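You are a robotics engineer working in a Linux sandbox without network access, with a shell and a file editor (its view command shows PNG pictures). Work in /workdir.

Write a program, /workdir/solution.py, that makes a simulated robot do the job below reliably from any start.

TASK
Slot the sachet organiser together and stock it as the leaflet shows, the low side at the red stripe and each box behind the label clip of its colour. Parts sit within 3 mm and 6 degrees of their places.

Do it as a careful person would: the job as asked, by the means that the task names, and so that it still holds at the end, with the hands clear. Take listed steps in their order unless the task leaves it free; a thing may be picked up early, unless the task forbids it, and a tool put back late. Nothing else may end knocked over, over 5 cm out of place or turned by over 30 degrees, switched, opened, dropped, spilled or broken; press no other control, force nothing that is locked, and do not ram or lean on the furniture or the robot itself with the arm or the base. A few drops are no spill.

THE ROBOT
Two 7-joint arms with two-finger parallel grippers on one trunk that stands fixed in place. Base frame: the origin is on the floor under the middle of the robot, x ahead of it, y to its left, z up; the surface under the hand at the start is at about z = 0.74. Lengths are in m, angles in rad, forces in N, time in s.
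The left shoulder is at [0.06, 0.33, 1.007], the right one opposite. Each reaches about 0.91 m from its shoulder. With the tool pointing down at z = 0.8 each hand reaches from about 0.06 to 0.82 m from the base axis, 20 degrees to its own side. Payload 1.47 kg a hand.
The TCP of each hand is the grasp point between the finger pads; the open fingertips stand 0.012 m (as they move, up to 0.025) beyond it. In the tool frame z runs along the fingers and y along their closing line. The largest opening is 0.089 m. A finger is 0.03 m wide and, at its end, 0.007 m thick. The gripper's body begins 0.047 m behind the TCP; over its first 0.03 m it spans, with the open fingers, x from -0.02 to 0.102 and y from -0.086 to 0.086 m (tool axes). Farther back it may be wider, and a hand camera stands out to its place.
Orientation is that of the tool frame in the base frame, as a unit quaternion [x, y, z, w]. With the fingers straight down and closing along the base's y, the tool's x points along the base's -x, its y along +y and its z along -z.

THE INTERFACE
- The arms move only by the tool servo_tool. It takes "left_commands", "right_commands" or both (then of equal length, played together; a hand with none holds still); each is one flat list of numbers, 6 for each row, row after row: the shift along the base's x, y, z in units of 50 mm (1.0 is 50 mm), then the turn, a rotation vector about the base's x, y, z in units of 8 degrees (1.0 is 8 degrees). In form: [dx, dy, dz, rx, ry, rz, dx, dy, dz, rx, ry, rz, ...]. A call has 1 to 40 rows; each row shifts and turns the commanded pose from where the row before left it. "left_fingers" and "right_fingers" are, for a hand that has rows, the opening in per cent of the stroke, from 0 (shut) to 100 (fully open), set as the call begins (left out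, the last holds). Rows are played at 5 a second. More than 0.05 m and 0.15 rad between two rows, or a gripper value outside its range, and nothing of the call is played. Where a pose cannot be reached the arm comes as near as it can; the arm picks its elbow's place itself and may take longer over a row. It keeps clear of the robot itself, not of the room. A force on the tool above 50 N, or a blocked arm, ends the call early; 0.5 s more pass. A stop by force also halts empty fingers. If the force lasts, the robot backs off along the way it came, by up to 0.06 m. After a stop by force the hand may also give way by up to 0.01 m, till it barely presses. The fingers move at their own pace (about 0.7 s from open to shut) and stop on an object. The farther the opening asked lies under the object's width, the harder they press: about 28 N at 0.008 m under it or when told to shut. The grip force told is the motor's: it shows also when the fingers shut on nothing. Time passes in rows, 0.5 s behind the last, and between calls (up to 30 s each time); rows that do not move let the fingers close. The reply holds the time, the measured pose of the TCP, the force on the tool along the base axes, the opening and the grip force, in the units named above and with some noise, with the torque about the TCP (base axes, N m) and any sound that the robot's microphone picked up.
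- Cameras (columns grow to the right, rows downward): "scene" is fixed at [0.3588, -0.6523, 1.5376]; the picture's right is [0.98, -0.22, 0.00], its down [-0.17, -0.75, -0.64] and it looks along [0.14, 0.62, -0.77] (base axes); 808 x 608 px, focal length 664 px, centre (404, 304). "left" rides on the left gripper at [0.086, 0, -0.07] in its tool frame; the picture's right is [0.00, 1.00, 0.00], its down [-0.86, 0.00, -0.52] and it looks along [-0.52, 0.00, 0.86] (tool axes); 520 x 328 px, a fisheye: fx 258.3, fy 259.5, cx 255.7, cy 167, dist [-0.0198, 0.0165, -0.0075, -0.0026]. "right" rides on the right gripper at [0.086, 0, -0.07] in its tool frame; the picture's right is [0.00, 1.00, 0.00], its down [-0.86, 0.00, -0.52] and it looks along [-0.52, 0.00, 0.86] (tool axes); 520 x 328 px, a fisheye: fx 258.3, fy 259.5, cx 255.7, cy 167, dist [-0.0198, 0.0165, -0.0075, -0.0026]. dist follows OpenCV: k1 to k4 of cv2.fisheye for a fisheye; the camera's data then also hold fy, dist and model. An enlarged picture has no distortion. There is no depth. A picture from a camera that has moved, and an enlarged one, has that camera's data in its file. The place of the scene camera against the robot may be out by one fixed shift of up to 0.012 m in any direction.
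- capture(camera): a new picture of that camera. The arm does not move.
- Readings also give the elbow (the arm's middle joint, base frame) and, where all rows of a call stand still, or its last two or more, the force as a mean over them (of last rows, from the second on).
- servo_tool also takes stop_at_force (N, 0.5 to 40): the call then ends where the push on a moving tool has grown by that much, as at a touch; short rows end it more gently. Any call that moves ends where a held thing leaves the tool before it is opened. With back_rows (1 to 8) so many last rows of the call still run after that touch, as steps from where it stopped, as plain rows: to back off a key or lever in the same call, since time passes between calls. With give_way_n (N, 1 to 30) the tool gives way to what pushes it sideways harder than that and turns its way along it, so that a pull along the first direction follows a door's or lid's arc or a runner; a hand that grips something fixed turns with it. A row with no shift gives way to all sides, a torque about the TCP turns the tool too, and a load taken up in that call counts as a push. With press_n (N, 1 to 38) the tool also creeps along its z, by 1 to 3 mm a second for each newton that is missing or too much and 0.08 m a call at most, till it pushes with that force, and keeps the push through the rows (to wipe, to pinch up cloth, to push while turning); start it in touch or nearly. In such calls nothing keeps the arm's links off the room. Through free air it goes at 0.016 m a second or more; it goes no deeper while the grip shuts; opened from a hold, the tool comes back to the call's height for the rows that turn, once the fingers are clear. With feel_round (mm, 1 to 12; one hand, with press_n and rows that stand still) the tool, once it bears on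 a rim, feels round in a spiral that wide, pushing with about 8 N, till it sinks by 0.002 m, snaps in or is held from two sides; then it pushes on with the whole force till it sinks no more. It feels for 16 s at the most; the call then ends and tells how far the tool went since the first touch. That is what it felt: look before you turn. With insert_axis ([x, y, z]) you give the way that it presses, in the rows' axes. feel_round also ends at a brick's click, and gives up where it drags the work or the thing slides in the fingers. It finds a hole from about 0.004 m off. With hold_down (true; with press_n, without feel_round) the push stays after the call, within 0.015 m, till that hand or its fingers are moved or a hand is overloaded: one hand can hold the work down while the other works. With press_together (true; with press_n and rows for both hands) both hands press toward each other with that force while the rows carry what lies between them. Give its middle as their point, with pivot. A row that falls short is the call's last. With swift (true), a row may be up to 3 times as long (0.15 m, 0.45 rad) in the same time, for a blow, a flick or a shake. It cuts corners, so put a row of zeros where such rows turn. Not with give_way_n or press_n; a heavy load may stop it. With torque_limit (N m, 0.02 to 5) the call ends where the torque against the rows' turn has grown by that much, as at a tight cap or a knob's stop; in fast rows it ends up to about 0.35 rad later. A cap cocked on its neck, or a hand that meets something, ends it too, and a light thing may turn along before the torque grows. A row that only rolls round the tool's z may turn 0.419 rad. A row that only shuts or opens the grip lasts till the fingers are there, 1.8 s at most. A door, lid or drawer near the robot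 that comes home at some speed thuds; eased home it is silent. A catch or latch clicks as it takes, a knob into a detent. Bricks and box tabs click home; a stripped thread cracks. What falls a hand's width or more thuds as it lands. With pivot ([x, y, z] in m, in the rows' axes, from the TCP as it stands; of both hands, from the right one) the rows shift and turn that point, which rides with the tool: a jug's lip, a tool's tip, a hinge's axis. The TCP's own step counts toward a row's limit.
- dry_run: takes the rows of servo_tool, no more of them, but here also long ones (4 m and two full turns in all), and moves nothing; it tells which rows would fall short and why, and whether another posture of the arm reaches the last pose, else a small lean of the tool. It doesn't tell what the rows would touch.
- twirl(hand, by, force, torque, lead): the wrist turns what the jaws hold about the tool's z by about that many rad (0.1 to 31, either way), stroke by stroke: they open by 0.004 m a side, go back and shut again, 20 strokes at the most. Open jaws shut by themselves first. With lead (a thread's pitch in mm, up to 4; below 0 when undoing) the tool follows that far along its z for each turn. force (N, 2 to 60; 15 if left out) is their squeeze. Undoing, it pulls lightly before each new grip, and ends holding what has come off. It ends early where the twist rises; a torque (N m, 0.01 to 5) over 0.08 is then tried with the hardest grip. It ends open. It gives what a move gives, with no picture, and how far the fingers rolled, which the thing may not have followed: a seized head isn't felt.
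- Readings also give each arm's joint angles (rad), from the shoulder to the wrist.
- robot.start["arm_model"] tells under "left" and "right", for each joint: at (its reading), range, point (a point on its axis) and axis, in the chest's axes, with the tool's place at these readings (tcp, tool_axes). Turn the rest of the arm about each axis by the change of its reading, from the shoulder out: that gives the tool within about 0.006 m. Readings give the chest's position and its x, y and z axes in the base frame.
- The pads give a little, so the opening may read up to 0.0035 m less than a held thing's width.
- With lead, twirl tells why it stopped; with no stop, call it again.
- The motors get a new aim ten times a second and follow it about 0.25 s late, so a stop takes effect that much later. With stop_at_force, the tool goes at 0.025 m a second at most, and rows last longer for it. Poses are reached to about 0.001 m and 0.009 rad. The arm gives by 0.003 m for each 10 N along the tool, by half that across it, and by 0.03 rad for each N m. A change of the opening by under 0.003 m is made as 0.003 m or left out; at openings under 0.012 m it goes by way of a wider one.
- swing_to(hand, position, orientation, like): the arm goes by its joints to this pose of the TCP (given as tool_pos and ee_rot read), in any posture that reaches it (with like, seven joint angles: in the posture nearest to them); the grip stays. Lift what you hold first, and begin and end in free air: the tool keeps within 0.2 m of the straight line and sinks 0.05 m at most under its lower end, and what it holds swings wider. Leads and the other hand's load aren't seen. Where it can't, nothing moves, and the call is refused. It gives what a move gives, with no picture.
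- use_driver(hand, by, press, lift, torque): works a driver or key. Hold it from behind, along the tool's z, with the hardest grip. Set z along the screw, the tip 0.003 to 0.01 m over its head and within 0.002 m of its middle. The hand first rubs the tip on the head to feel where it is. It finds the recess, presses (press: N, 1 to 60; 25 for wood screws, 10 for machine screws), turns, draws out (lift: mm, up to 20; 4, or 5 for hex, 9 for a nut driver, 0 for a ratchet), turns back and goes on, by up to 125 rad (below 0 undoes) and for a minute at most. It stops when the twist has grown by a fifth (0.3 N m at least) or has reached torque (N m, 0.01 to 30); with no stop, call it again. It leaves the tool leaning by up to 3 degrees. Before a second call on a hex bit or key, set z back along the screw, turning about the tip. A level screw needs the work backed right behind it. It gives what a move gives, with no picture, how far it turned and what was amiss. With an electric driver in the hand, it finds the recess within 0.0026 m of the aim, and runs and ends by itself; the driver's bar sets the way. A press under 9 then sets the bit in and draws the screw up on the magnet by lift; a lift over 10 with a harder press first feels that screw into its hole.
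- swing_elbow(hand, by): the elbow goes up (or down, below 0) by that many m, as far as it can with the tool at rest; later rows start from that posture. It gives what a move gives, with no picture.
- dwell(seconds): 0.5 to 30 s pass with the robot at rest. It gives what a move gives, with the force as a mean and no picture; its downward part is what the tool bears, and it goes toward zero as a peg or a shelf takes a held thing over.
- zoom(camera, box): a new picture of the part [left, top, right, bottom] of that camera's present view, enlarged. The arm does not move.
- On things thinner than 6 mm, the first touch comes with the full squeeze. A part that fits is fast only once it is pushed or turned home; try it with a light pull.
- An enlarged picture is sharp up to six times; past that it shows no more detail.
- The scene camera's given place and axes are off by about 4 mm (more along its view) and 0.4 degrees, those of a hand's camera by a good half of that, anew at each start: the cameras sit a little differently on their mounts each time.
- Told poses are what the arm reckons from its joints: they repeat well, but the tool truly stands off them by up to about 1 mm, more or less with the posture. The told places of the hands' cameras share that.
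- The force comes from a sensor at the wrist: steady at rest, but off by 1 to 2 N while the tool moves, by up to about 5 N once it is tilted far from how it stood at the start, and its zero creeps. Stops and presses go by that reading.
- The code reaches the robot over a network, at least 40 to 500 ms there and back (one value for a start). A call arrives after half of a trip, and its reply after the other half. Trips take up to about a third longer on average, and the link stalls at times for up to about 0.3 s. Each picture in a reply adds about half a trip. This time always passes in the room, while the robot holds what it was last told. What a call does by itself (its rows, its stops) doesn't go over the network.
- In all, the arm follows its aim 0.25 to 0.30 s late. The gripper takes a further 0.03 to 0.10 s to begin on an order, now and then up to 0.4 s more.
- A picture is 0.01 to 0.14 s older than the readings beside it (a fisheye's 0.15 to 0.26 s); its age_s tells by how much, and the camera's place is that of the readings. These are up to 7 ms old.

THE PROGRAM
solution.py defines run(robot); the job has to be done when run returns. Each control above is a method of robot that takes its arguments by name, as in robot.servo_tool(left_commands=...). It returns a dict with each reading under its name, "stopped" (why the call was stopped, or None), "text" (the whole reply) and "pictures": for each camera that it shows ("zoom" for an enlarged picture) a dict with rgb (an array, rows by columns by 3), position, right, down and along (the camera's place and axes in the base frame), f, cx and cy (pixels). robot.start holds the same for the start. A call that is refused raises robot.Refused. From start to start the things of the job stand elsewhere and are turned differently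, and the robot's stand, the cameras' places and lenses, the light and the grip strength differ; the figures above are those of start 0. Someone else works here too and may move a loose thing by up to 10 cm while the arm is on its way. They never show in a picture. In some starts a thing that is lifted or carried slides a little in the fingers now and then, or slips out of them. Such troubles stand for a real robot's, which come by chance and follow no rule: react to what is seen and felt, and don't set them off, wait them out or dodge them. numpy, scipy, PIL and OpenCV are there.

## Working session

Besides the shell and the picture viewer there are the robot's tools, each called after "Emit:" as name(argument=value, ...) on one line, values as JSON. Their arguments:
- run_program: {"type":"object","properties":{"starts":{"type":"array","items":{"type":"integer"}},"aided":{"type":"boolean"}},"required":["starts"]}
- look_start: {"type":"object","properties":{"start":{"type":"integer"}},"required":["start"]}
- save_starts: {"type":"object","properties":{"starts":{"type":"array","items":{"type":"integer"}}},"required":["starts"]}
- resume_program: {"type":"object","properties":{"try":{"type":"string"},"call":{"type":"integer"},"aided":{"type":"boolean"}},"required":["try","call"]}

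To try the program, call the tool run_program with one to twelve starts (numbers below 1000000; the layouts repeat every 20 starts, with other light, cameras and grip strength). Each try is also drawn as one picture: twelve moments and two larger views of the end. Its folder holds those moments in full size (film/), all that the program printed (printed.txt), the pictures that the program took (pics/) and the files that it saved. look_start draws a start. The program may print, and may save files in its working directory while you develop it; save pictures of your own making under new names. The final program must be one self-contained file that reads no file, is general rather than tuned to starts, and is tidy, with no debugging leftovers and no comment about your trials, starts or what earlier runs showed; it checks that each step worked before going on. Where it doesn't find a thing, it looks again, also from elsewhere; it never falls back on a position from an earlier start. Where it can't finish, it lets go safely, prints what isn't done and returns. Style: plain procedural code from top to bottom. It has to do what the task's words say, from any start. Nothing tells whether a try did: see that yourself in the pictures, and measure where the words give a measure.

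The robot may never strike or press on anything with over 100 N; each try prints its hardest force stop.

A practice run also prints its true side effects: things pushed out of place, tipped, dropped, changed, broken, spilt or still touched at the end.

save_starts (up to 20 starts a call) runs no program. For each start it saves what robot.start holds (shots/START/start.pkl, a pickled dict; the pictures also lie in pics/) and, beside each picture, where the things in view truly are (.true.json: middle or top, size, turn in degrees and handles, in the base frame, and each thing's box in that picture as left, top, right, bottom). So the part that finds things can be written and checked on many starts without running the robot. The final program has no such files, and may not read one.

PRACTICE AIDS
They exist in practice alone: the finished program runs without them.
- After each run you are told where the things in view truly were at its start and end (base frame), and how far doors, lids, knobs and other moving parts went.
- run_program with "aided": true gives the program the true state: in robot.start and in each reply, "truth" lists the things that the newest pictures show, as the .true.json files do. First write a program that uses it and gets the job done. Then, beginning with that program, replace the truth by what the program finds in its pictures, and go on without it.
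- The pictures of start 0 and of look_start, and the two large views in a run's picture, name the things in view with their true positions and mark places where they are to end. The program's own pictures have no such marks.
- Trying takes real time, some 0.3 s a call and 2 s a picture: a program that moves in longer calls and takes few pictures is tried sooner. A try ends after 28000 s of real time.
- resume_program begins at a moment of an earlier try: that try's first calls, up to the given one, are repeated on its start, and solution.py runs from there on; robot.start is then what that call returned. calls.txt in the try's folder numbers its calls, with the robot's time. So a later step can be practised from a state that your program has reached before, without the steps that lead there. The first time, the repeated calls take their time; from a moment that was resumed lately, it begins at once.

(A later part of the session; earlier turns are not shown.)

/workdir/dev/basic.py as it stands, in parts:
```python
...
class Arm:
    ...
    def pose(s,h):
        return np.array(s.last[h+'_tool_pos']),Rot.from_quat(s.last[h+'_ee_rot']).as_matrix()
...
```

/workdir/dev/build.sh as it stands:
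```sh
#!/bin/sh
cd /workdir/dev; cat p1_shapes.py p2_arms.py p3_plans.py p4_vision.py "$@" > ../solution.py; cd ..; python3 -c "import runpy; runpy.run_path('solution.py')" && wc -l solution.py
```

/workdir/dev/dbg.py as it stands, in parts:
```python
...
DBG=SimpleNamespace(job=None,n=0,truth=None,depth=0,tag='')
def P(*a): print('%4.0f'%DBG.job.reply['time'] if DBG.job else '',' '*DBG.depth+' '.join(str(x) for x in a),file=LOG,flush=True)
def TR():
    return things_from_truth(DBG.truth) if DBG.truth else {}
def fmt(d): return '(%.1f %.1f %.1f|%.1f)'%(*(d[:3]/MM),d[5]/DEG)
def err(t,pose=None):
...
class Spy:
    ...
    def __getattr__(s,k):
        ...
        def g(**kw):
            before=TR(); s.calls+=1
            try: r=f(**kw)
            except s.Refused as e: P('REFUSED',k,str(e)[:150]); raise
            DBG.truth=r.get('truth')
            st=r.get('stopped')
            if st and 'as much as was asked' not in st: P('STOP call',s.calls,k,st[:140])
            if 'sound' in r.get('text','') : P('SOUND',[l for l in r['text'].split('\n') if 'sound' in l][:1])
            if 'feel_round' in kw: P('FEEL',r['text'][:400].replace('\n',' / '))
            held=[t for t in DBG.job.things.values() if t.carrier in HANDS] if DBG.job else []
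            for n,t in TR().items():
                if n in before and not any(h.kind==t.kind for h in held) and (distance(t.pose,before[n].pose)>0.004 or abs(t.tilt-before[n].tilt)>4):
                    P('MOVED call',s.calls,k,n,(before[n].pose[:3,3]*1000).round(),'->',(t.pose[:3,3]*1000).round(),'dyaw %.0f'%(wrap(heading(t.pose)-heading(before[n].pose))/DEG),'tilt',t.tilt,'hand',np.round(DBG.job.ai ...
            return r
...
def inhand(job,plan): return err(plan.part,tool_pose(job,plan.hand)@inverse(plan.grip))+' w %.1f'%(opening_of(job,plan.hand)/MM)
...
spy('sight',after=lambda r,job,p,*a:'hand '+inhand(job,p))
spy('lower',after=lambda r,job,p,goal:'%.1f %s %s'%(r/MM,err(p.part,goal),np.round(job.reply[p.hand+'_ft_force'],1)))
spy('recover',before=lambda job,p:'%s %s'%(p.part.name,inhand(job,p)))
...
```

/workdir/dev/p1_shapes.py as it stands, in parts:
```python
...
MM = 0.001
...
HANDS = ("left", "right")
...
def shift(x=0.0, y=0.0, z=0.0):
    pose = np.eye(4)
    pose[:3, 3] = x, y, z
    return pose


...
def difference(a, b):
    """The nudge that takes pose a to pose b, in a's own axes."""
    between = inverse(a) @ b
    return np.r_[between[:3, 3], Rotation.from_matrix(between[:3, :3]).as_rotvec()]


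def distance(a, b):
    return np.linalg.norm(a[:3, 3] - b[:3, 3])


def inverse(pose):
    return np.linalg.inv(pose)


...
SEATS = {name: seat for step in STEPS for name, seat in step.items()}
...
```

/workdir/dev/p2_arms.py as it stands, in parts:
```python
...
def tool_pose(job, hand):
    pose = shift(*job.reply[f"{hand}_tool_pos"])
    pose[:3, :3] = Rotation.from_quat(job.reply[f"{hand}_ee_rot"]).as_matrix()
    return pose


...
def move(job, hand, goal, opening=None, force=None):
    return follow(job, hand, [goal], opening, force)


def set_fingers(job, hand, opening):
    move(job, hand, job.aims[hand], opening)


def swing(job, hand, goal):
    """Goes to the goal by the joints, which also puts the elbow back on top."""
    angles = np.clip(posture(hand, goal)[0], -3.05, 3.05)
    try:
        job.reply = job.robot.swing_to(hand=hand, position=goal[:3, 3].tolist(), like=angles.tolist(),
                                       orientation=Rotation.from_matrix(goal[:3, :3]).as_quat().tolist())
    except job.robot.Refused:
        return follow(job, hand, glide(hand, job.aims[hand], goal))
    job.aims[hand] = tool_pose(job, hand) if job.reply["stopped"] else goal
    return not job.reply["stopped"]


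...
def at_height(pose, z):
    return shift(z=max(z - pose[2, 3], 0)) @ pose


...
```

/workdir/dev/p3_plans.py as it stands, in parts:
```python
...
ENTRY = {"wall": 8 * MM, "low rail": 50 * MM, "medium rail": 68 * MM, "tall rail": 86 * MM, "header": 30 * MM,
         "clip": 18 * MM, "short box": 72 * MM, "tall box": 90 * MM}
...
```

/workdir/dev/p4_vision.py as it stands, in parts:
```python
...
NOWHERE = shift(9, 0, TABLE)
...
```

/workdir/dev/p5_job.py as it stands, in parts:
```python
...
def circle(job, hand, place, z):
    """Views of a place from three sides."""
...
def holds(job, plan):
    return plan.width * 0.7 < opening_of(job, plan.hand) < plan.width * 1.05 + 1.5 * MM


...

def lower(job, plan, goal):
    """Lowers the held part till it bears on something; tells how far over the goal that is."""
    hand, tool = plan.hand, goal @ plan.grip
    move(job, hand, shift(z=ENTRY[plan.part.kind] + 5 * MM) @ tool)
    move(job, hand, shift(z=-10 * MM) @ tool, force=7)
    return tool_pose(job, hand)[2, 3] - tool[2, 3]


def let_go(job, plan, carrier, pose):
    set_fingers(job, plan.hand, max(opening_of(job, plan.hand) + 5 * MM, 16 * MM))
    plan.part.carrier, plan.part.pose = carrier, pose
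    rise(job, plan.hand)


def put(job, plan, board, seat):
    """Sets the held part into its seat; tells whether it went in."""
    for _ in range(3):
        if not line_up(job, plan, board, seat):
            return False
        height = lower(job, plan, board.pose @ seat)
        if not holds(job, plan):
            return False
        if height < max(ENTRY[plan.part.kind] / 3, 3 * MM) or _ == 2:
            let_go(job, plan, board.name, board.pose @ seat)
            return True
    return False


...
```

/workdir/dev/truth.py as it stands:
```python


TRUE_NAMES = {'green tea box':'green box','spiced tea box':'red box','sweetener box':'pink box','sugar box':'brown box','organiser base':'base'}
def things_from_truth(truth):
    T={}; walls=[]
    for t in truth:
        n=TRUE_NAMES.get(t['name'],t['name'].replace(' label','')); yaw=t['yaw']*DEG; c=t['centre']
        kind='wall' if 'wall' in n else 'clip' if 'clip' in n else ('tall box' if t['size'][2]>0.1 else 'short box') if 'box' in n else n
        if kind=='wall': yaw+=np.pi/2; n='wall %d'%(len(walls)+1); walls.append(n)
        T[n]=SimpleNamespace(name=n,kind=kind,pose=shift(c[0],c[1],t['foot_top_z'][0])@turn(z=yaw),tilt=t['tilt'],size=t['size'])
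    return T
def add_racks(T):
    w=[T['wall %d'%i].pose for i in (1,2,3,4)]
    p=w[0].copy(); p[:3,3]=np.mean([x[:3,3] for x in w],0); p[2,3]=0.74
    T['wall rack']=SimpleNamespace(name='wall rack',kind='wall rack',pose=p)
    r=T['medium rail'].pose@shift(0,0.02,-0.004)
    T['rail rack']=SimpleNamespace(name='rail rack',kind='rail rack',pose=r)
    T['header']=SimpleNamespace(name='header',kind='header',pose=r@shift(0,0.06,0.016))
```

Emit:
resume_program(try="013_start41", call=43, aided=true)

```text
start 41: the program ran to its end; ended at 122 s after 13 calls; force stops 0; side effects: sc wall0 is still touched; picture: runs/014_start41/film.png
truly, at the start (base frame, m): organiser base middle [0.503, -0.021, 0.747], turned -176.0 degrees; sloping wall middle [0.578, -0.152, 0.797], turned -92.0 degrees; sloping wall middle [0.577, -0.192, 0.797], turned -92.0 degrees; sloping wall middle [0.575, -0.232, 0.797], turned -92.0 degrees; sloping wall middle [0.574, -0.272, 0.797], turned -92.0 degrees; low rail middle [0.424, 0.292, 0.769], turned -85.0 degrees; medium rail middle [0.464, 0.295, 0.778], turned -85.0 degrees; tall rail middle [0.504, 0.299, 0.787], turned -85.0 degrees; green label clip middle [0.364, 0.18, 0.751], turned -103.0 degrees; green tea box middle [0.352, 0.285, 0.777], turned -100.0 degrees; red label clip middle [0.343, -0.142, 0.751], turned 83.0 degrees; spiced tea box middle [0.471, -0.351, 0.777], turned -74.0 degrees; pink label clip middle [0.388, 0.106, 0.751], turned -55.0 degrees; sweetener box middle [0.339, 0.381, 0.777], turned -20.0 degrees; brown label clip middle [0.377, -0.157, 0.751], turned -86.0 degrees; sugar box middle [0.309, -0.396, 0.796], turned -167.0 degrees
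truly, at the end (base frame, m): organiser base middle [0.503, -0.021, 0.747], turned -176.0 degrees; sloping wall middle [0.396, -0.027, 0.88], turned -176.0 degrees; sloping wall middle [0.576, -0.192, 0.797], turned -92.0 degrees; sloping wall middle [0.575, -0.232, 0.797], turned -92.0 degrees; sloping wall middle [0.574, -0.272, 0.797], turned -92.0 degrees; low rail middle [0.424, 0.292, 0.769], turned -85.0 degrees; medium rail middle [0.464, 0.295, 0.778], turned -85.0 degrees; tall rail middle [0.504, 0.299, 0.787], turned -85.0 degrees; green label clip middle [0.364, 0.18, 0.751], turned -103.0 degrees; green tea box middle [0.352, 0.285, 0.777], turned -100.0 degrees; red label clip middle [0.343, -0.142, 0.751], turned 83.0 degrees; spiced tea box middle [0.471, -0.351, 0.777], turned -74.0 degrees; pink label clip middle [0.388, 0.106, 0.751], turned -55.0 degrees; sweetener box middle [0.339, 0.381, 0.777], turned -20.0 degrees; brown label clip middle [0.377, -0.157, 0.751], turned -86.0 degrees; sugar box middle [0.309, -0.396, 0.796], turned -167.0 degrees
time: 108.4 / left_tool_pos: [0.25, 0.6196, 1.0799] / left_ee_rot: [0.877, 0.48, 0.001, 0.0] / left_ft_force: [0.0, 0.0, 0.0] / left_wrist_torque: [-0.01, 0.01, 0.0] / left_width: 0.0889 / left_gripper_force: 0.1 / left_joint angles: [-0.997, -0.447, 0.003, 2.147, 0.003, 1.44, 0.009] / left_elbow: [0.0169, 0.263, 1
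[ 0.3966 -0.0286  0.8256] [ 0.2 -0.9 -0.7] [-0.02  0.06  0.  ] 0.0047 [0.397, -0.027, 0.799] 0 stopped in row 1 (right hand): the force on the tool changed by as much as was asked; the commanded pose now lies on the row's line, as far along as the tool got
[ 0.3969 -0.0287  0.8246] [ 0.  -0.9 -0.4] [0.   0.05 0.01] 0.0047 [0.397, -0.027, 0.799] 0 None
[ 0.3965 -0.0288  0.8225] [ 0.3 -0.3 -0.6] [ 0.02  0.05 -0.01] 0.0047 [0.397, -0.027, 0.796] 0 None
[ 0.3967 -0.0287  0.8209] [ 0.1 -0.2  1. ] [-0.06  0.07  0.  ] 0.0047 [0.397, -0.027, 0.795] 0 None
[ 0.3967 -0.0288  0.8213] [ 0.3  0.  -0.7] [ 0.    0.05 -0.01] 0.0047 [0.397, -0.027, 0.795] 0 None
[ 0.3964 -0.0287  0.8237] [ 0.2 -0.1 -0.7] [0.01 0.05 0.  ] 0.0047 [0.397, -0.027, 0.798] 0 None
[ 0.3966 -0.029   0.8258] [ 0.2 -0.1 -1.1] [ 0.01  0.05 -0.01] 0.0047 [0.397, -0.027, 0.8] 0 None
[ 0.3965 -0.0287  0.8283] [ 0.3 -0.2 -0.8] [ 0.03  0.04 -0.01] 0.0047 [0.397, -0.027, 0.802] 0 None
[ 0.3964 -0.0288  0.8302] [ 0.4 -0.2 -0.7] [ 0.02  0.05 -0.01] 0.0047 [0.397, -0.027, 0.804] 0 None
[ 0.3966 -0.0286  0.832 ] [ 0.2 -0.3 -0.8] [ 0.05  0.02 -0.01] 0.0047 [0.397, -0.027, 0.806] 0 None
[ 0.3966 -0.0286  0.8358] [ 0.3 -0.3 -0.5] [0.05 0.05 0.  ] 0.0047 [0.397, -0.027, 0.81] 0 None
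[ 0.3955 -0.0281  0.8464] [ 0.3 -0.1 -0.9] [0.02 0.04 0.  ] 0.0047 [0.396, -0.027, 0.82] 0 None
[ 0.3961 -0.0283  0.866 ] [ 0.5 -0.4 -0.7] [ 0.07  0.08 -0.01] 0.0047 [0.396, -0.027, 0.84] 0 None
[ 0.3961 -0.0287  0.9062] [ 0.2 -0.2 -0.6] [0.02 0.02 0.  ] 0.0047 [0.396, -0.027, 0.88] 0 None
```

```bash
cd /workdir; cat > dev/x4.py <<'E'
def run(robot):
    job=SimpleNamespace(robot=robot,reply=robot.start,aims={},hand='right'); job.aims={h:tool_pose(job,h) for h in HANDS}
    p0=job.aims['right']
    def show(tag):
        w=[t for t in job.reply['truth'] if 'wall' in t['name']][0]; b=job.reply['truth'][0]
        print(tag,job.reply['time'],np.round((tool_pose(job,'right')-p0)[:3,3]/MM,1),np.round(job.reply['right_ft_force'],1),w['centre'],w['tilt'],b['centre'],job.reply['stopped'],[l for l in job.reply['text'].split('\n') if ':' not in l[:22]])
    def press(n=8,**k):
        job.reply=robot.servo_tool(right_commands=[0]*6*n,insert_axis=[0,0,-1],**k); job.aims['right']=tool_pose(job,'right')
    move(job,'right',shift(z=-0.011)@p0,force=7); show('down')
    press(press_n=6); show('press')
    move(job,'right',p0)
    for off in ((0.003,0),(0,0.005),(-0.004,-0.002)):
        move(job,'right',shift(*off)@p0)
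        move(job,'right',shift(*off,-0.011)@p0,force=7); show('down')
        press(press_n=6); show('press')
        press(press_n=8,feel_round=5); show('feel')
        move(job,'right',at_height(job.aims['right'],p0[2,3]))
E
sh dev/build.sh x4.py
```

```text
853 solution.py
```

Emit:
resume_program(try="013_start41", call=42, aided=true)

```text
start 41: the program ran to its end; ended at 149 s after 18 calls; force stops 0; side effects: sc wall0 is still touched; picture: runs/015_start41/film.png
truly, at the start (base frame, m): organiser base middle [0.503, -0.021, 0.747], turned -176.0 degrees; sloping wall middle [0.578, -0.152, 0.797], turned -92.0 degrees; sloping wall middle [0.577, -0.192, 0.797], turned -92.0 degrees; sloping wall middle [0.575, -0.232, 0.797], turned -92.0 degrees; sloping wall middle [0.574, -0.272, 0.797], turned -92.0 degrees; low rail middle [0.424, 0.292, 0.769], turned -85.0 degrees; medium rail middle [0.464, 0.295, 0.778], turned -85.0 degrees; tall rail middle [0.504, 0.299, 0.787], turned -85.0 degrees; green label clip middle [0.364, 0.18, 0.751], turned -103.0 degrees; green tea box middle [0.352, 0.285, 0.777], turned -100.0 degrees; red label clip middle [0.343, -0.142, 0.751], turned 83.0 degrees; spiced tea box middle [0.471, -0.351, 0.777], turned -74.0 degrees; pink label clip middle [0.388, 0.106, 0.751], turned -55.0 degrees; sweetener box middle [0.339, 0.381, 0.777], turned -20.0 degrees; brown label clip middle [0.377, -0.157, 0.751], turned -86.0 degrees; sugar box middle [0.309, -0.396, 0.796], turned -167.0 degrees
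truly, at the end (base frame, m): organiser base middle [0.503, -0.021, 0.747], turned -176.0 degrees; sloping wall middle [0.395, -0.028, 0.808], turned -176.0 degrees; sloping wall middle [0.576, -0.192, 0.797], turned -92.0 degrees; sloping wall middle [0.575, -0.232, 0.797], turned -92.0 degrees; sloping wall middle [0.574, -0.272, 0.797], turned -92.0 degrees; low rail middle [0.424, 0.292, 0.769], turned -85.0 degrees; medium rail middle [0.464, 0.295, 0.778], turned -85.0 degrees; tall rail middle [0.504, 0.299, 0.787], turned -85.0 degrees; green label clip middle [0.364, 0.18, 0.751], turned -103.0 degrees; green tea box middle [0.352, 0.285, 0.777], turned -100.0 degrees; red label clip middle [0.343, -0.142, 0.751], turned 83.0 degrees; spiced tea box middle [0.471, -0.351, 0.777], turned -74.0 degrees; pink label clip middle [0.388, 0.106, 0.751], turned -55.0 degrees; sweetener box middle [0.339, 0.381, 0.777], turned -20.0 degrees; brown label clip middle [0.377, -0.157, 0.751], turned -86.0 degrees; sugar box middle [0.309, -0.396, 0.796], turned -167.0 degrees
'the right tool went since the first touch: [-0.005, -0.002, -0.008]', 'stopped in row 8 (right hand): it sank and bears again, or is held from two sides; the commanded pose is now the measured one']
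down 127.6 [ 1.5  5.1 -5.7] [ 0.2 -0.5  0.4] [0.398, -0.021, 0.803] 0 [0.503, -0.021, 0.747] stopped in row 1 (right hand): the force on the tool changed by as much as was asked; the commanded pose now lies on the row's line, as far along as the tool got ["right joints allow a turn about the tool's z of: [0.873, -5.934]", "stopped in row 1 (right hand): the force on the tool changed by as much as was asked; the commanded pose now lies on the row's line, as far along as the tool got"]
press 130.0 [ 1.3  5.  -5.9] [ 0.  -1.4  5.6] [0.397, -0.021, 0.802] 0 [0.503, -0.021, 0.747] None ["right joints allow a turn about the tool's z of: [0.873, -5.934]"]
feel 136.3 [  2.6  -0.6 -13.6] [-0.2 -0.4 -0.1] [0.398, -0.027, 0.795] 2 [0.503, -0.021, 0.747] stopped in row 8 (right hand): it sank and bears again, or is held from two sides; the commanded pose is now the measured one ["right joints allow a turn about the tool's z of: [0.873, -5.934]", 'the right tool went since the first touch: [0.0017, -0.0059, -0.0077]', 'stopped in row 8 (right hand): it sank and bears again, or is held from two sides; the commanded pose is now the measured one']
down 139.8 [-3.7 -1.7 -5.6] [ 0.3 -0.2  0.3] [0.393, -0.028, 0.803] 0 [0.503, -0.021, 0.747] stopped in row 1 (right hand): the force on the tool changed by as much as was asked; the commanded pose now lies on the row's line, as far along as the tool got ["right joints allow a turn about the tool's z of: [0.873, -5.411]", "stopped in row 1 (right hand): the force on the tool changed by as much as was asked; the commanded pose now lies on the row's line, as far along as the tool got"]
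press 142.3 [-3.2 -1.1 -5.7] [-0.2 -1.1  5.4] [0.393, -0.028, 0.803] 0 [0.503, -0.021, 0.747] None ["right joints allow a turn about the tool's z of: [0.873, -5.411]"]
feel 147.9 [ -1.8  -1.4 -13.7] [ 0.5 -0.2  0.4] [0.395, -0.028, 0.795] 1 [0.503, -0.021, 0.747] stopped in row 8 (right hand): it sank and bears again, or is held from two sides; the commanded pose is now the measured one ["right joints allow a turn about the tool's z of: [0.698, -5.934]", 'the right tool went since the first touch: [0.0014, -0.0003, -0.0081]', 'stopped in row 8 (right hand): it sank and bears again, or is held from two sides; the commanded pose is now the measured one']
```

```bash
cd /workdir; python3 - <<'E'
p='dev/p2_arms.py'; s=open(p).read()
s=s.replace('''def swing(''','''def press(job, hand, **options):
    """Lets the tool creep down until it bears on something."""
    job.reply = job.robot.servo_tool(**{f"{hand}_commands": [0] * 48}, insert_axis=[0, 0, -1], **options)
    job.aims[hand] = tool_pose(job, hand)


def swing(''')
open(p,'w').write(s)
p='dev/p5_job.py'; s=open(p).read()
old=s[s.index('def lower('):s.index('def let_go(')]
s=s.replace(old,'''def lower(job, plan, goal):
    """Lowers the held part till it bears on something, feeling round if that is too high; tells whether it is in."""
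    hand, tool = plan.hand, goal @ plan.grip
    move(job, hand, shift(z=ENTRY[plan.part.kind] + 5 * MM) @ tool)
    move(job, hand, shift(z=2 * MM) @ tool, force=7)
    if holds(job, plan):
        press(job, hand, press_n=6)
    if holds(job, plan) and job.aims[hand][2, 3] > tool[2, 3] + 2.5 * MM:
        press(job, hand, press_n=8, feel_round=5)
        return "two sides" in str(job.reply["stopped"]) and job.aims[hand][2, 3] < tool[2, 3] + 0.02
    return True


''')
s=s.replace('''        height = lower(job, plan, board.pose @ seat)
''','''        seated = lower(job, plan, board.pose @ seat)
''').replace("if height < max(ENTRY[plan.part.kind] / 3, 3 * MM) or _ == 2:","if seated:")
open(p,'w').write(s)
p='dev/dbg.py'; s=open(p).read()
s=s.replace("'%.1f %s %s'%(r/MM,err(p.part,goal)","'%s h %.1f %s %s'%(r,(job.aims[p.hand]-goal@p.grip)[2,3]/MM,err(p.part,goal)")
s=s.replace("P('FEEL',r['text'][:400].replace('\\n',' / '))","P('FEEL',[l for l in r['text'].split('\\n') if 'first touch' in l])")
open(p,'w').write(s)
E
cat > dev/x5.py <<'E'

def recover(job,plan):
    part=plan.part; P('SKIP',part.name,inhand(job,plan)); set_fingers(job,plan.hand,0.03); job.reply=job.robot.dwell(seconds=1)
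    T=TR(); pose=tool_pose(job,plan.hand)@inverse(plan.grip)
    c=[t for t in T.values() if t.kind==part.kind and (t.name==part.name or t.kind=='wall')]
    c=sorted(c,key=lambda t:distance(t.pose,pose))
    if c: P('LANDED',[t for t in DBG.truth if abs(t['centre'][0]-c[0].pose[0,3])<1e-4 and abs(t['centre'][1]-c[0].pose[1,3])<1e-4],'hand',pose[:3,3].round(3),'in base',fmt(difference(T['base'].pose,c[0].pose)))
    part.carrier=None; part.pose=NOWHERE
    circle(job,plan.hand,pose,1.05)
    name=min((n for n in SEATS if n not in job.filled),key=lambda n:distance(job.things['base'].pose@SEATS[n],plan.goal)); job.filled[name]=part.name
E
sh dev/build.sh p5_job.py truth.py dbg.py x5.py
```

```text
1164 solution.py
```

Emit:
run_program(starts=[41,42,43,44,45,47,48,50], aided=true)

```text
start 41: the program ran to its end; ended at 921 s after 394 calls; force stops 0; side effects: none; picture: runs/016_start41/film.png
truly, at the start (base frame, m): organiser base middle [0.503, -0.021, 0.747], turned -176.0 degrees; sloping wall middle [0.578, -0.152, 0.797], turned -92.0 degrees; sloping wall middle [0.577, -0.192, 0.797], turned -92.0 degrees; sloping wall middle [0.575, -0.232, 0.797], turned -92.0 degrees; sloping wall middle [0.574, -0.272, 0.797], turned -92.0 degrees; low rail middle [0.424, 0.292, 0.769], turned -85.0 degrees; medium rail middle [0.464, 0.295, 0.778], turned -85.0 degrees; tall rail middle [0.504, 0.299, 0.787], turned -85.0 degrees; green label clip middle [0.364, 0.18, 0.751], turned -103.0 degrees; green tea box middle [0.352, 0.285, 0.777], turned -100.0 degrees; red label clip middle [0.343, -0.142, 0.751], turned 83.0 degrees; spiced tea box middle [0.471, -0.351, 0.777], turned -74.0 degrees; pink label clip middle [0.388, 0.106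, 0.751], turned -55.0 degrees; sweetener box middle [0.339, 0.381, 0.777], turned -20.0 degrees; brown label clip middle [0.377, -0.157, 0.751], turned -86.0 degrees; sugar box middle [0.309, -0.396, 0.796], turned -167.0 degrees
truly, at the end (base frame, m): organiser base middle [0.503, -0.022, 0.747], turned -177.0 degrees; sloping wall middle [0.396, -0.029, 0.795], turned -176.0 degrees; sloping wall middle [0.609, -0.016, 0.795], turned -176.0 degrees; sloping wall middle [0.538, -0.02, 0.795], turned -176.0 degrees; sloping wall middle [0.467, -0.024, 0.795], turned -176.0 degrees; low rail middle [0.499, 0.035, 0.779], turned 3.0 degrees; medium rail middle [0.502, -0.022, 0.788], turned 3.0 degrees; tall rail middle [0.506, -0.079, 0.797], turned 4.0 degrees; green label clip middle [0.566, 0.051, 0.765], turned -176.0 degrees; green tea box middle [0.573, 0.01, 0.791], turned 3.0 degrees; red label clip middle [0.498, 0.034, 0.797], turned -177.0 degrees; spiced tea box middle [0.501, 0.007, 0.791], turned 4.0 degrees; pink label clip middle [0.428, 0.03, 0.797], turned 3.0 degrees; sweetener box middle [0.431, 0.002, 0.791], turned 2.0 degrees; brown label clip middle [0.573, -0.018, 0.815], turned 4.0 degrees; sugar box middle [0.342, -0.354, 0.796], turned 171.0 degrees

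start 42: the program ran to its end; ended at 929 s after 402 calls; force stops 0; side effects: none; picture: runs/016_start42/film.png
truly, at the start (base frame, m): organiser base middle [0.493, -0.101, 0.747], turned -97.0 degrees; sloping wall middle [0.594, -0.334, 0.797], turned -83.0 degrees; sloping wall middle [0.599, -0.374, 0.797], turned -83.0 degrees; sloping wall middle [0.604, -0.414, 0.797], turned -83.0 degrees; sloping wall middle [0.608, -0.454, 0.797], turned -83.0 degrees; low rail middle [0.525, 0.177, 0.769], turned -73.0 degrees; medium rail middle [0.564, 0.189, 0.778], turned -73.0 degrees; tall rail middle [0.602, 0.201, 0.787], turned -73.0 degrees; green label clip middle [0.324, -0.064, 0.751], turned -59.0 degrees; green tea box middle [0.386, 0.132, 0.777], turned -98.0 degrees; red label clip middle [0.408, -0.285, 0.751], turned -79.0 degrees; spiced tea box middle [0.436, -0.417, 0.777], turned -99.0 degrees; pink label clip middle [0.358, 0.048, 0.751], turned 144.0 degrees; sweetener box middle [0.425, 0.238, 0.777], turned -109.0 degrees; brown label clip middle [0.33, -0.123, 0.751], turned -112.0 degrees; sugar box middle [0.523, -0.572, 0.796], turned -95.0 degrees
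truly, at the end (base frame, m): organiser base middle [0.492, -0.101, 0.747], turned -97.0 degrees; sloping wall middle [0.479, -0.206, 0.795], turned -97.0 degrees; sloping wall middle [0.488, -0.136, 0.795], turned -97.0 degrees; sloping wall middle [0.496, -0.065, 0.795], turned -97.0 degrees; sloping wall middle [0.505, 0.005, 0.795], turned -97.0 degrees; low rail middle [0.436, -0.093, 0.779], turned -97.0 degrees; medium rail middle [0.492, -0.1, 0.788], turned -97.0 degrees; tall rail middle [0.549, -0.108, 0.797], turned 83.0 degrees; green label clip middle [0.444, -0.022, 0.797], turned 83.0 degrees; green tea box middle [0.475, -0.025, 0.791], turned 82.0 degrees; red label clip middle [0.436, -0.093, 0.797], turned -97.0 degrees; spiced tea box middle [0.466, -0.095, 0.791], turned 83.0 degrees; pink label clip middle [0.427, -0.164, 0.797], turned -97.0 degrees; sweetener box middle [0.455, -0.168, 0.791], turned 83.0 degrees; brown label clip middle [0.502, -0.029, 0.815], turned 83.0 degrees; sugar box middle [0.532, -0.032, 0.81], turned -97.0 degrees

start 43: the program ran to its end; ended at 1096 s after 485 calls; force stops 0; side effects: none; picture: runs/016_start43/film.png
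truly, at the start (base frame, m): organiser base middle [0.523, 0.021, 0.747], turned -111.0 degrees; sloping wall middle [0.456, -0.164, 0.797], turned -88.0 degrees; sloping wall middle [0.458, -0.204, 0.797], turned -88.0 degrees; sloping wall middle [0.459, -0.244, 0.797], turned -88.0 degrees; sloping wall middle [0.461, -0.284, 0.797], turned -88.0 degrees; low rail middle [0.424, 0.365, 0.769], turned -97.0 degrees; medium rail middle [0.464, 0.361, 0.778], turned -97.0 degrees; tall rail middle [0.503, 0.356, 0.787], turned -97.0 degrees; green label clip middle [0.363, 0.011, 0.751], turned -115.0 degrees; green tea box middle [0.343, 0.316, 0.777], turned -83.0 degrees; red label clip middle [0.337, -0.104, 0.751], turned -5.0 degrees; spiced tea box middle [0.324, -0.31, 0.777], turned -72.0 degrees; pink label clip middle [0.302, 0.192, 0.751], turned -63.0 degrees; sweetener box middle [0.282, 0.387, 0.777], turned 179.0 degrees; brown label clip middle [0.307, -0.031, 0.751], turned -66.0 degrees; sugar box middle [0.423, -0.381, 0.796], turned 55.0 degrees
truly, at the end (base frame, m): organiser base middle [0.522, 0.021, 0.747], turned -111.0 degrees; sloping wall middle [0.561, 0.121, 0.795], turned -111.0 degrees; sloping wall middle [0.535, 0.054, 0.795], turned -111.0 degrees; sloping wall middle [0.51, -0.012, 0.795], turned -111.0 degrees; sloping wall middle [0.484, -0.078, 0.795], turned -111.0 degrees; low rail middle [0.469, 0.042, 0.779], turned 69.0 degrees; medium rail middle [0.522, 0.022, 0.788], turned -111.0 degrees; tall rail middle [0.575, 0.001, 0.797], turned -111.0 degrees; green label clip middle [0.495, 0.108, 0.797], turned 69.0 degrees; green tea box middle [0.373, -0.31, 0.781], turned 103.0 degrees; red label clip middle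 [0.469, 0.041, 0.797], turned -111.0 degrees; spiced tea box middle [0.318, -0.312, 0.777], turned -77.0 degrees; pink label clip middle [0.444, -0.024, 0.797], turned 69.0 degrees; sweetener box middle [0.263, 0.321, 0.76], turned -60.0 degrees; brown label clip middle [0.547, 0.088, 0.815], turned 69.0 degrees; sugar box middle [0.572, 0.08, 0.81], turned -111.0 degrees
Stopped, because too many tries. Not done: red box

start 44: the program ran to its end; ended at 733 s after 337 calls; force stops 0; side effects: none; picture: runs/016_start44/film.png
truly, at the start (base frame, m): organiser base middle [0.627, -0.032, 0.747], turned 94.0 degrees; sloping wall middle [0.699, -0.219, 0.797], turned -80.0 degrees; sloping wall middle [0.705, -0.258, 0.797], turned -80.0 degrees; sloping wall middle [0.712, -0.298, 0.797], turned -80.0 degrees; sloping wall middle [0.719, -0.337, 0.797], turned -80.0 degrees; low rail middle [0.603, 0.318, 0.769], turned -84.0 degrees; medium rail middle [0.642, 0.322, 0.778], turned -84.0 degrees; tall rail middle [0.682, 0.326, 0.787], turned -84.0 degrees; green label clip middle [0.424, -0.028, 0.751], turned -107.0 degrees; green tea box middle [0.469, 0.241, 0.777], turned -91.0 degrees; red label clip middle [0.503, -0.173, 0.751], turned -121.0 degrees; spiced tea box middle [0.541, -0.4, 0.777], turned 122.0 degrees; pink label clip middle [0.455, 0.173, 0.751], turned -159.0 degrees; sweetener box middle [0.479, 0.317, 0.777], turned 153.0 degrees; brown label clip middle [0.494, -0.084, 0.751], turned -59.0 degrees; sugar box middle [0.493, -0.5, 0.796], turned 112.0 degrees
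truly, at the end (base frame, m): organiser base middle [0.626, -0.032, 0.747], turned 94.0 degrees; sloping wall middle [0.633, -0.138, 0.795], turned 93.0 degrees; sloping wall middle [0.619, 0.074, 0.795], turned 93.0 degrees; sloping wall middle [0.624, 0.003, 0.795], turned 93.0 degrees; sloping wall middle [0.628, -0.067, 0.795], turned 93.0 degrees; low rail middle [0.683, -0.028, 0.779], turned 94.0 degrees; medium rail middle [0.626, -0.032, 0.788], turned 94.0 degrees; tall rail middle [0.569, -0.035, 0.797], turned 94.0 degrees; green label clip middle [0.688, -0.099, 0.797], turned -87.0 degrees; green tea box middle [0.469, 0.241, 0.777], turned -91.0 degrees; red label clip middle [0.683, -0.028, 0.797], turned -86.0 degrees; spiced tea box middle [0.541, -0.4, 0.777], turned 122.0 degrees; pink label clip middle [0.679, 0.042, 0.797], turned -86.0 degrees; sweetener box middle [0.479, 0.317, 0.777], turned 153.0 degrees; brown label clip middle [0.631, -0.102, 0.815], turned -86.0 degrees; sugar box middle [0.605, -0.104, 0.81], turned 94.0 degrees
Stopped, because no hand can bring the green box to its place. Not done: green box, red box, pink box

start 45: the program ran to its end; ended at 126 s after 67 calls; force stops 0; side effects: none; picture: runs/016_start45/film.png
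truly, at the start (base frame, m): organiser base middle [0.528, 0.063, 0.747], turned 96.0 degrees; sloping wall middle [0.545, -0.199, 0.797], turned -119.0 degrees; sloping wall middle [0.525, -0.234, 0.797], turned -119.0 degrees; sloping wall middle [0.506, -0.269, 0.797], turned -119.0 degrees; sloping wall middle [0.487, -0.304, 0.797], turned -119.0 degrees; low rail middle [0.409, 0.372, 0.769], turned -90.0 degrees; medium rail middle [0.449, 0.372, 0.778], turned -90.0 degrees; tall rail middle [0.489, 0.372, 0.787], turned -90.0 degrees; green label clip middle [0.28, 0.107, 0.751], turned -35.0 degrees; green tea box middle [0.321, 0.276, 0.777], turned -87.0 degrees; red label clip middle [0.37, -0.095, 0.751], turned -92.0 degrees; spiced tea box middle [0.308, -0.332, 0.777], turned 154.0 degrees; pink label clip middle [0.271, 0.168, 0.751], turned -111.0 degrees; sweetener box middle [0.341, 0.406, 0.777], turned -82.0 degrees; brown label clip middle [0.354, 0.032, 0.751], turned 113.0 degrees; sugar box middle [0.297, -0.432, 0.796], turned 51.0 degrees
truly, at the end (base frame, m): organiser base middle [0.528, 0.063, 0.747], turned 96.0 degrees; sloping wall middle [0.545, -0.199, 0.797], turned -119.0 degrees; sloping wall middle [0.525, -0.234, 0.797], turned -119.0 degrees; sloping wall middle [0.506, -0.269, 0.797], turned -119.0 degrees; sloping wall middle [0.487, -0.304, 0.797], turned -119.0 degrees; low rail middle [0.409, 0.372, 0.769], turned -90.0 degrees; medium rail middle [0.449, 0.372, 0.778], turned -90.0 degrees; tall rail middle [0.489, 0.372, 0.787], turned -90.0 degrees; green label clip middle [0.28, 0.107, 0.751], turned -35.0 degrees; green tea box middle [0.321, 0.276, 0.777], turned -87.0 degrees; red label clip middle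 [0.37, -0.095, 0.751], turned -92.0 degrees; spiced tea box middle [0.308, -0.332, 0.777], turned 154.0 degrees; pink label clip middle [0.271, 0.168, 0.751], turned -111.0 degrees; sweetener box middle [0.341, 0.406, 0.777], turned -82.0 degrees; brown label clip middle [0.354, 0.032, 0.751], turned 113.0 degrees; sugar box middle [0.297, -0.432, 0.796], turned 51.0 degrees
Stopped, because the pink box isn't to be found. Not done: slot 1, slot 2, slot 3, slot 4, tall rail, medium rail, low rail, green clip, red clip, pink clip, brown clip, blue clip, yellow clip, header, brown box, blue box, yellow box, green box, red box, pink box

start 47: the program ran to its end; ended at 916 s after 425 calls; force stops 0; side effects: none; picture: runs/016_start47/film.png
truly, at the start (base frame, m): organiser base middle [0.489, -0.086, 0.747], turned 1.0 degrees; sloping wall middle [0.57, -0.293, 0.797], turned -87.0 degrees; sloping wall middle [0.572, -0.332, 0.797], turned -87.0 degrees; sloping wall middle [0.575, -0.372, 0.797], turned -87.0 degrees; sloping wall middle [0.577, -0.412, 0.797], turned -87.0 degrees; low rail middle [0.493, 0.169, 0.769], turned -96.0 degrees; medium rail middle [0.532, 0.165, 0.778], turned -96.0 degrees; tall rail middle [0.572, 0.161, 0.787], turned -96.0 degrees; green label clip middle [0.318, -0.065, 0.751], turned -125.0 degrees; green tea box middle [0.299, 0.136, 0.777], turned -111.0 degrees; red label clip middle [0.392, -0.202, 0.751], turned 30.0 degrees; spiced tea box middle [0.301, -0.349, 0.777], turned -88.0 degrees; pink label clip middle [0.385, 0.051, 0.751], turned -3.0 degrees; sweetener box middle [0.366, 0.119, 0.777], turned -94.0 degrees; brown label clip middle [0.351, -0.263, 0.751], turned -42.0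 degrees; sugar box middle [0.463, -0.547, 0.796], turned -21.0 degrees
truly, at the end (base frame, m): organiser base middle [0.488, -0.083, 0.747], turned 1.0 degrees; sloping wall middle [0.394, -0.113, 0.803], turned -30.0 degrees; sloping wall middle [0.46, -0.153, 0.803], turned -25.0 degrees; sloping wall middle [0.515, -0.187, 0.801], turned -32.0 degrees; sloping wall middle [0.576, -0.224, 0.789], turned -32.0 degrees; low rail middle [0.537, -0.078, 0.762], turned 145.0 degrees; medium rail middle [0.537, -0.044, 0.756], turned 168.0 degrees; tall rail middle [0.512, -0.119, 0.819], turned -32.0 degrees; green label clip middle [0.318, -0.065, 0.751], turned -125.0 degrees; green tea box middle [0.299, 0.136, 0.777], turned -111.0 degrees; red label clip middle [0.392, -0.202, 0.751], turned 30.0 degrees; spiced tea box middle [0.301, -0.349, 0.777], turned -88.0 degrees; pink label clip middle [0.525, -0.087, 0.769], turned -76.0 degrees; sweetener box middle [0.366, 0.119, 0.777], turned -94.0 degrees; brown label clip middle [0.553, -0.081, 0.775], turned -1.0 degrees; sugar box middle [0.463, -0.547, 0.796], turned -21.0 degrees
Stopped, because too many tries. Not done: green clip, red clip, header, brown box, blue box, yellow box, green box, red box, pink box

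start 48: the program ran to its end; ended at 423 s after 192 calls; force stops 0; side effects: none; picture: runs/016_start48/film.png
truly, at the start (base frame, m): organiser base middle [0.576, -0.075, 0.747], turned -121.0 degrees; sloping wall middle [0.658, -0.286, 0.797], turned -71.0 degrees; sloping wall middle [0.671, -0.324, 0.797], turned -71.0 degrees; sloping wall middle [0.684, -0.361, 0.797], turned -71.0 degrees; sloping wall middle [0.697, -0.399, 0.797], turned -71.0 degrees; low rail middle [0.589, 0.277, 0.769], turned -103.0 degrees; medium rail middle [0.628, 0.268, 0.778], turned -103.0 degrees; tall rail middle [0.667, 0.259, 0.787], turned -103.0 degrees; green label clip middle [0.375, -0.102, 0.751], turned -113.0 degrees; green tea box middle [0.444, 0.179, 0.777], turned -90.0 degrees; red label clip middle [0.412, -0.217, 0.751], turned -76.0 degrees; spiced tea box middle [0.49, -0.395, 0.777], turned -93.0 degrees; pink label clip middle [0.387, 0.096, 0.751], turned -98.0 degrees; sweetener box middle [0.497, 0.317, 0.777], turned -98.0 degrees; brown label clip middle [0.415, -0.162, 0.751], turned -77.0 degrees; sugar box middle [0.587, -0.536, 0.796], turned 112.0 degrees
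truly, at the end (base frame, m): organiser base middle [0.576, -0.075, 0.747], turned -121.0 degrees; sloping wall middle [0.594, -0.045, 0.795], turned -121.0 degrees; sloping wall middle [0.631, 0.016, 0.795], turned -121.0 degrees; sloping wall middle [0.558, -0.106, 0.795], turned -121.0 degrees; sloping wall middle [0.521, -0.166, 0.795], turned -121.0 degrees; low rail middle [0.528, -0.045, 0.779], turned -121.0 degrees; medium rail middle [0.576, -0.076, 0.788], turned -121.0 degrees; tall rail middle [0.625, -0.105, 0.797], turned -121.0 degrees; green label clip middle [0.375, -0.102, 0.751], turned -113.0 degrees; green tea box middle [0.444, 0.179, 0.777], turned -90.0 degrees; red label clip middle [0.412, -0.217, 0.751], turned -76.0 degrees; spiced tea box middle [0.49, -0.395, 0.777], turned -93.0 degrees; pink label clip middle [0.387, 0.096, 0.751], turned -98.0 degrees; sweetener box middle [0.497, 0.317, 0.777], turned -98.0 degrees; brown label clip middle [0.415, -0.162, 0.751], turned -77.0 degrees; sugar box middle [0.587, -0.536, 0.796], turned 112.0 degrees
Stopped, because too many tries. Not done: green clip, red clip, pink clip, brown clip, blue clip, yellow clip, header, brown box, blue box, yellow box, green box, red box, pink box

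start 50: the program ran to its end; ended at 596 s after 278 calls; force stops 0; side effects: none; picture: runs/016_start50/film.png
truly, at the start (base frame, m): organiser base middle [0.656, 0.054, 0.747], turned -105.0 degrees; sloping wall middle [0.663, -0.147, 0.797], turned -108.0 degrees; sloping wall middle [0.65, -0.185, 0.797], turned -108.0 degrees; sloping wall middle [0.637, -0.223, 0.797], turned -108.0 degrees; sloping wall middle [0.625, -0.261, 0.797], turned -108.0 degrees; low rail middle [0.597, 0.392, 0.769], turned -91.0 degrees; medium rail middle [0.637, 0.391, 0.778], turned -91.0 degrees; tall rail middle [0.677, 0.39, 0.787], turned -91.0 degrees; green label clip middle [0.509, 0.094, 0.751], turned -62.0 degrees; green tea box middle [0.462, 0.296, 0.777], turned -101.0 degrees; red label clip middle [0.419, -0.079, 0.751], turned -117.0 degrees; spiced tea box middle [0.498, -0.336, 0.777], turned -106.0 degrees; pink label clip middle [0.411, 0.2, 0.751], turned -84.0 degrees; sweetener box middle [0.497, 0.383, 0.777], turned -94.0 degrees; brown label clip middle [0.49, -0.043, 0.751], turned -121.0 degrees; sugar box middle [0.631, -0.388, 0.796], turned -90.0 degrees
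truly, at the end (base frame, m): organiser base middle [0.656, 0.054, 0.747], turned -105.0 degrees; sloping wall middle [0.683, 0.157, 0.795], turned -105.0 degrees; sloping wall middle [0.665, 0.089, 0.795], turned -105.0 degrees; sloping wall middle [0.646, 0.02, 0.795], turned -105.0 degrees; sloping wall middle [0.628, -0.049, 0.795], turned -105.0 degrees; low rail middle [0.6, 0.068, 0.779], turned -105.0 degrees; medium rail middle [0.656, 0.054, 0.788], turned -105.0 degrees; tall rail middle [0.711, 0.04, 0.797], turned -105.0 degrees; green label clip middle [0.618, 0.137, 0.797], turned 75.0 degrees; green tea box middle [0.462, 0.296, 0.777], turned -101.0 degrees; red label clip middle [0.599, 0.068, 0.797], turned 75.0 degrees; spiced tea box middle [0.498, -0.336, 0.777], turned -106.0 degrees; pink label clip middle [0.582, 0.0, 0.797], turned -105.0 degrees; sweetener box middle [0.497, 0.383, 0.777], turned -94.0 degrees; brown label clip middle [0.674, 0.122, 0.815], turned 75.0 degrees; sugar box middle [0.631, -0.388, 0.796], turned -90.0 degrees
Stopped, because no hand can bring the brown box to its place. Not done: brown box, blue box, yellow box, green box, red box, pink box
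```

```bash
cd /workdir; for s in 41 42 43 44 45 47 48 50; do echo "== $s"; grep -E "MOVED|STOP|SKIP|LANDED|SOUND|REFUSED|real" runs/016_start$s/log.txt | sed 's/the commanded pose.*//; s/servo_tool //; s/np.float64//g' | cut -c1-230 | head -14; done
```

```text
== 41
 495  STOP call 217 stopped in row 8 (right hand): it sank and bears again, or is held from two sides; 
 587  STOP call 254 stopped in row 8 (right hand): it sank and bears again, or is held from two sides; 
 672  STOP call 290 stopped in row 11 (right hand): the held thing left the tool; 
 674 SKIP brown box (-8.3 -27.5 -162.1|12.0) w 0.0
 678 LANDED [{'name': 'sugar box', 'centre': [0.342, -0.354, 0.796], 'size': [0.056, 0.04, 0.113], 'yaw': 171.0, 'tilt': 0, 'foot_top_z': [0.74, 0.853]}] hand [ 0.359 -0.331  0.902] in base (178.2 323.1 0.0|-12.0)
 856  MOVED call 369 green box [352. 285. 740.] -> [315. 247. 740.] dyaw -4 tilt 0 hand [356. 284. 947.]
 921 real 1375 s, calls 394, views 103
== 42
 191  STOP call 87 stopped in row 8 (right hand): it sank and bears again, or is held from two sides; 
 398  STOP call 177 stopped in row 8 (left hand): it sank and bears again, or is held from two sides; 
 515  STOP call 228 stopped in row 8 (left hand): it sank and bears again, or is held from two sides; 
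 929 real 1375 s, calls 402, views 110
== 43
 126  STOP call 58 stopped in row 8 (left hand): it sank and bears again, or is held from two sides; 
 406  STOP call 185 stopped in row 8 (left hand): it sank and bears again, or is held from two sides; 
 851 SKIP pink box (0.2 10.4 -0.6|0.2) tilt 7 w 51.3
 854 LANDED [{'name': 'sweetener box', 'centre': [0.485, -0.046, 0.863], 'size': [0.056, 0.04, 0.075], 'yaw': 71.0, 'tilt': 7, 'foot_top_z': [0.823, 0.903]}] hand [ 0.476 -0.042  0.823] in base (75.8 -10.5 83.0|-178.0)
 854 MOVED call 368 pink box [485. -46. 823.] -> [485. -51. 858.] dyaw -1 tilt 7 hand [461. -38. 906.]
 855 MOVED call 369 swing_to pink box [485. -51. 858.] -> [478. -52. 959.] dyaw -55 tilt 13 hand [461. -38. 947.]
 857 MOVED call 371 swing_to pink box [478. -52. 959.] -> [483. -37. 959.] dyaw 110 tilt 13 hand [ 476.  -42. 1050.]
 860 MOVED call 373 swing_to pink box [483. -37. 959.] -> [468. -37. 959.] dyaw 110 tilt 13 hand [ 476.  -42. 1050.]
 864  MOVED call 375 swing_to pink box [468. -37. 959.] -> [323. 314. 863.] dyaw -137 tilt 7 hand [ 476.  -42. 1050.]
 869  REFUSED swing_to it found no way there; nothing moved
 869  MOVED call 378 pink box [323. 314. 863.] -> [299. 309. 854.] dyaw 161 tilt 29 hand [297. 310. 947.]
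 878  MOVED call 380 pink box [299. 309. 854.] -> [263. 321. 740.] dyaw 41 tilt 90 hand [295. 310. 947.]
 886  MOVED call 382 green box [344. 318. 740.] -> [343. 312. 740.] dyaw -3 tilt 0 hand [328. 314. 823.]
 896  MOVED call 388 brown clip [548.  87. 804.] -> [548.  87. 804.] dyaw 0 tilt 5 hand [507. 103. 914.]
== 44
 238  STOP call 108 stopped in row 8 (left hand): it sank and bears again, or is held from two sides; 
 238  MOVED call 108 wall 1 [ 635. -136.  746.] -> [ 631. -138.  746.] dyaw 0 tilt 3 hand [570. -34. 851.]
 238  MOVED call 108 wall 4 [630. -66. 746.] -> [626. -67. 746.] dyaw 0 tilt 2 hand [570. -34. 851.]
 350  STOP call 153 stopped in row 8 (left hand): it sank and bears again, or is held from two sides; 
 596  STOP call 277 stopped in row 8 (left hand): it sank and bears again, or is held from two sides; 
 733 real 1174 s, calls 337, views 88
== 45
 126 real 269 s, calls 67, views 30
== 47
 102  STOP call 45 stopped in row 8 (right hand): it sank and bears again, or is held from two sides; 
 219  MOVED call 109 wall 4 [595. -85. 746.] -> [595. -81. 746.] dyaw 0 tilt 1 hand [490. -29. 839.]
 236  MOVED call 110 wall 1 [382. -84. 746.] -> [380. -77. 754.] dyaw -2 tilt 0 hand [489. -25. 838.]
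 245  STOP call 117 stopped in row 8 (left hand): it sank and bears again, or is held from two sides; 
 245  MOVED call 117 wall 1 [381. -78. 754.] -> [385. -79. 753.] dyaw 2 tilt 5 hand [491. -24. 882.]
 260  MOVED call 118 wall 1 [385. -79. 753.] -> [381. -82. 746.] dyaw -1 tilt 4 hand [497. -25. 875.]
 260  MOVED call 118 wall 2 [456. -84. 746.] -> [452. -84. 746.] dyaw -1 tilt 0 hand [497. -25. 875.]
 264  MOVED call 123 wall 1 [381. -82. 746.] -> [382. -87. 746.] dyaw -1 tilt 1 hand [486. -27. 924.]
 264  MOVED call 123 wall 4 [594. -80. 746.] -> [599. -80. 746.] dyaw 0 tilt 6 hand [486. -27. 924.]
 270  STOP call 125 stopped in row 8 (left hand): it sank and bears again, or is held from two sides; 
 270  MOVED call 125 wall 1 [382. -87. 746.] -> [377. -86. 746.] dyaw 0 tilt 5 hand [486. -27. 873.]
 270  MOVED call 125 wall 2 [453. -85. 746.] -> [449. -84. 746.] dyaw 0 tilt 4 hand [486. -27. 873.]
 270  MOVED call 125 wall 3 [524. -83. 746.] -> [520. -83. 746.] dyaw 1 tilt 3 hand [486. -27. 873.]
 270  MOVED call 125 wall 4 [599. -80. 746.] -> [595. -81. 746.] dyaw 0 tilt 0 hand [486. -27. 873.]
== 48
 423 real 770 s, calls 192, views 64
== 50
 100  STOP call 44 stopped in row 8 (left hand): it sank and bears again, or is held from two sides; 
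 314  STOP call 149 stopped in row 8 (left hand): it sank and bears again, or is held from two sides; 
 596 real 1039 s, calls 278, views 76
```

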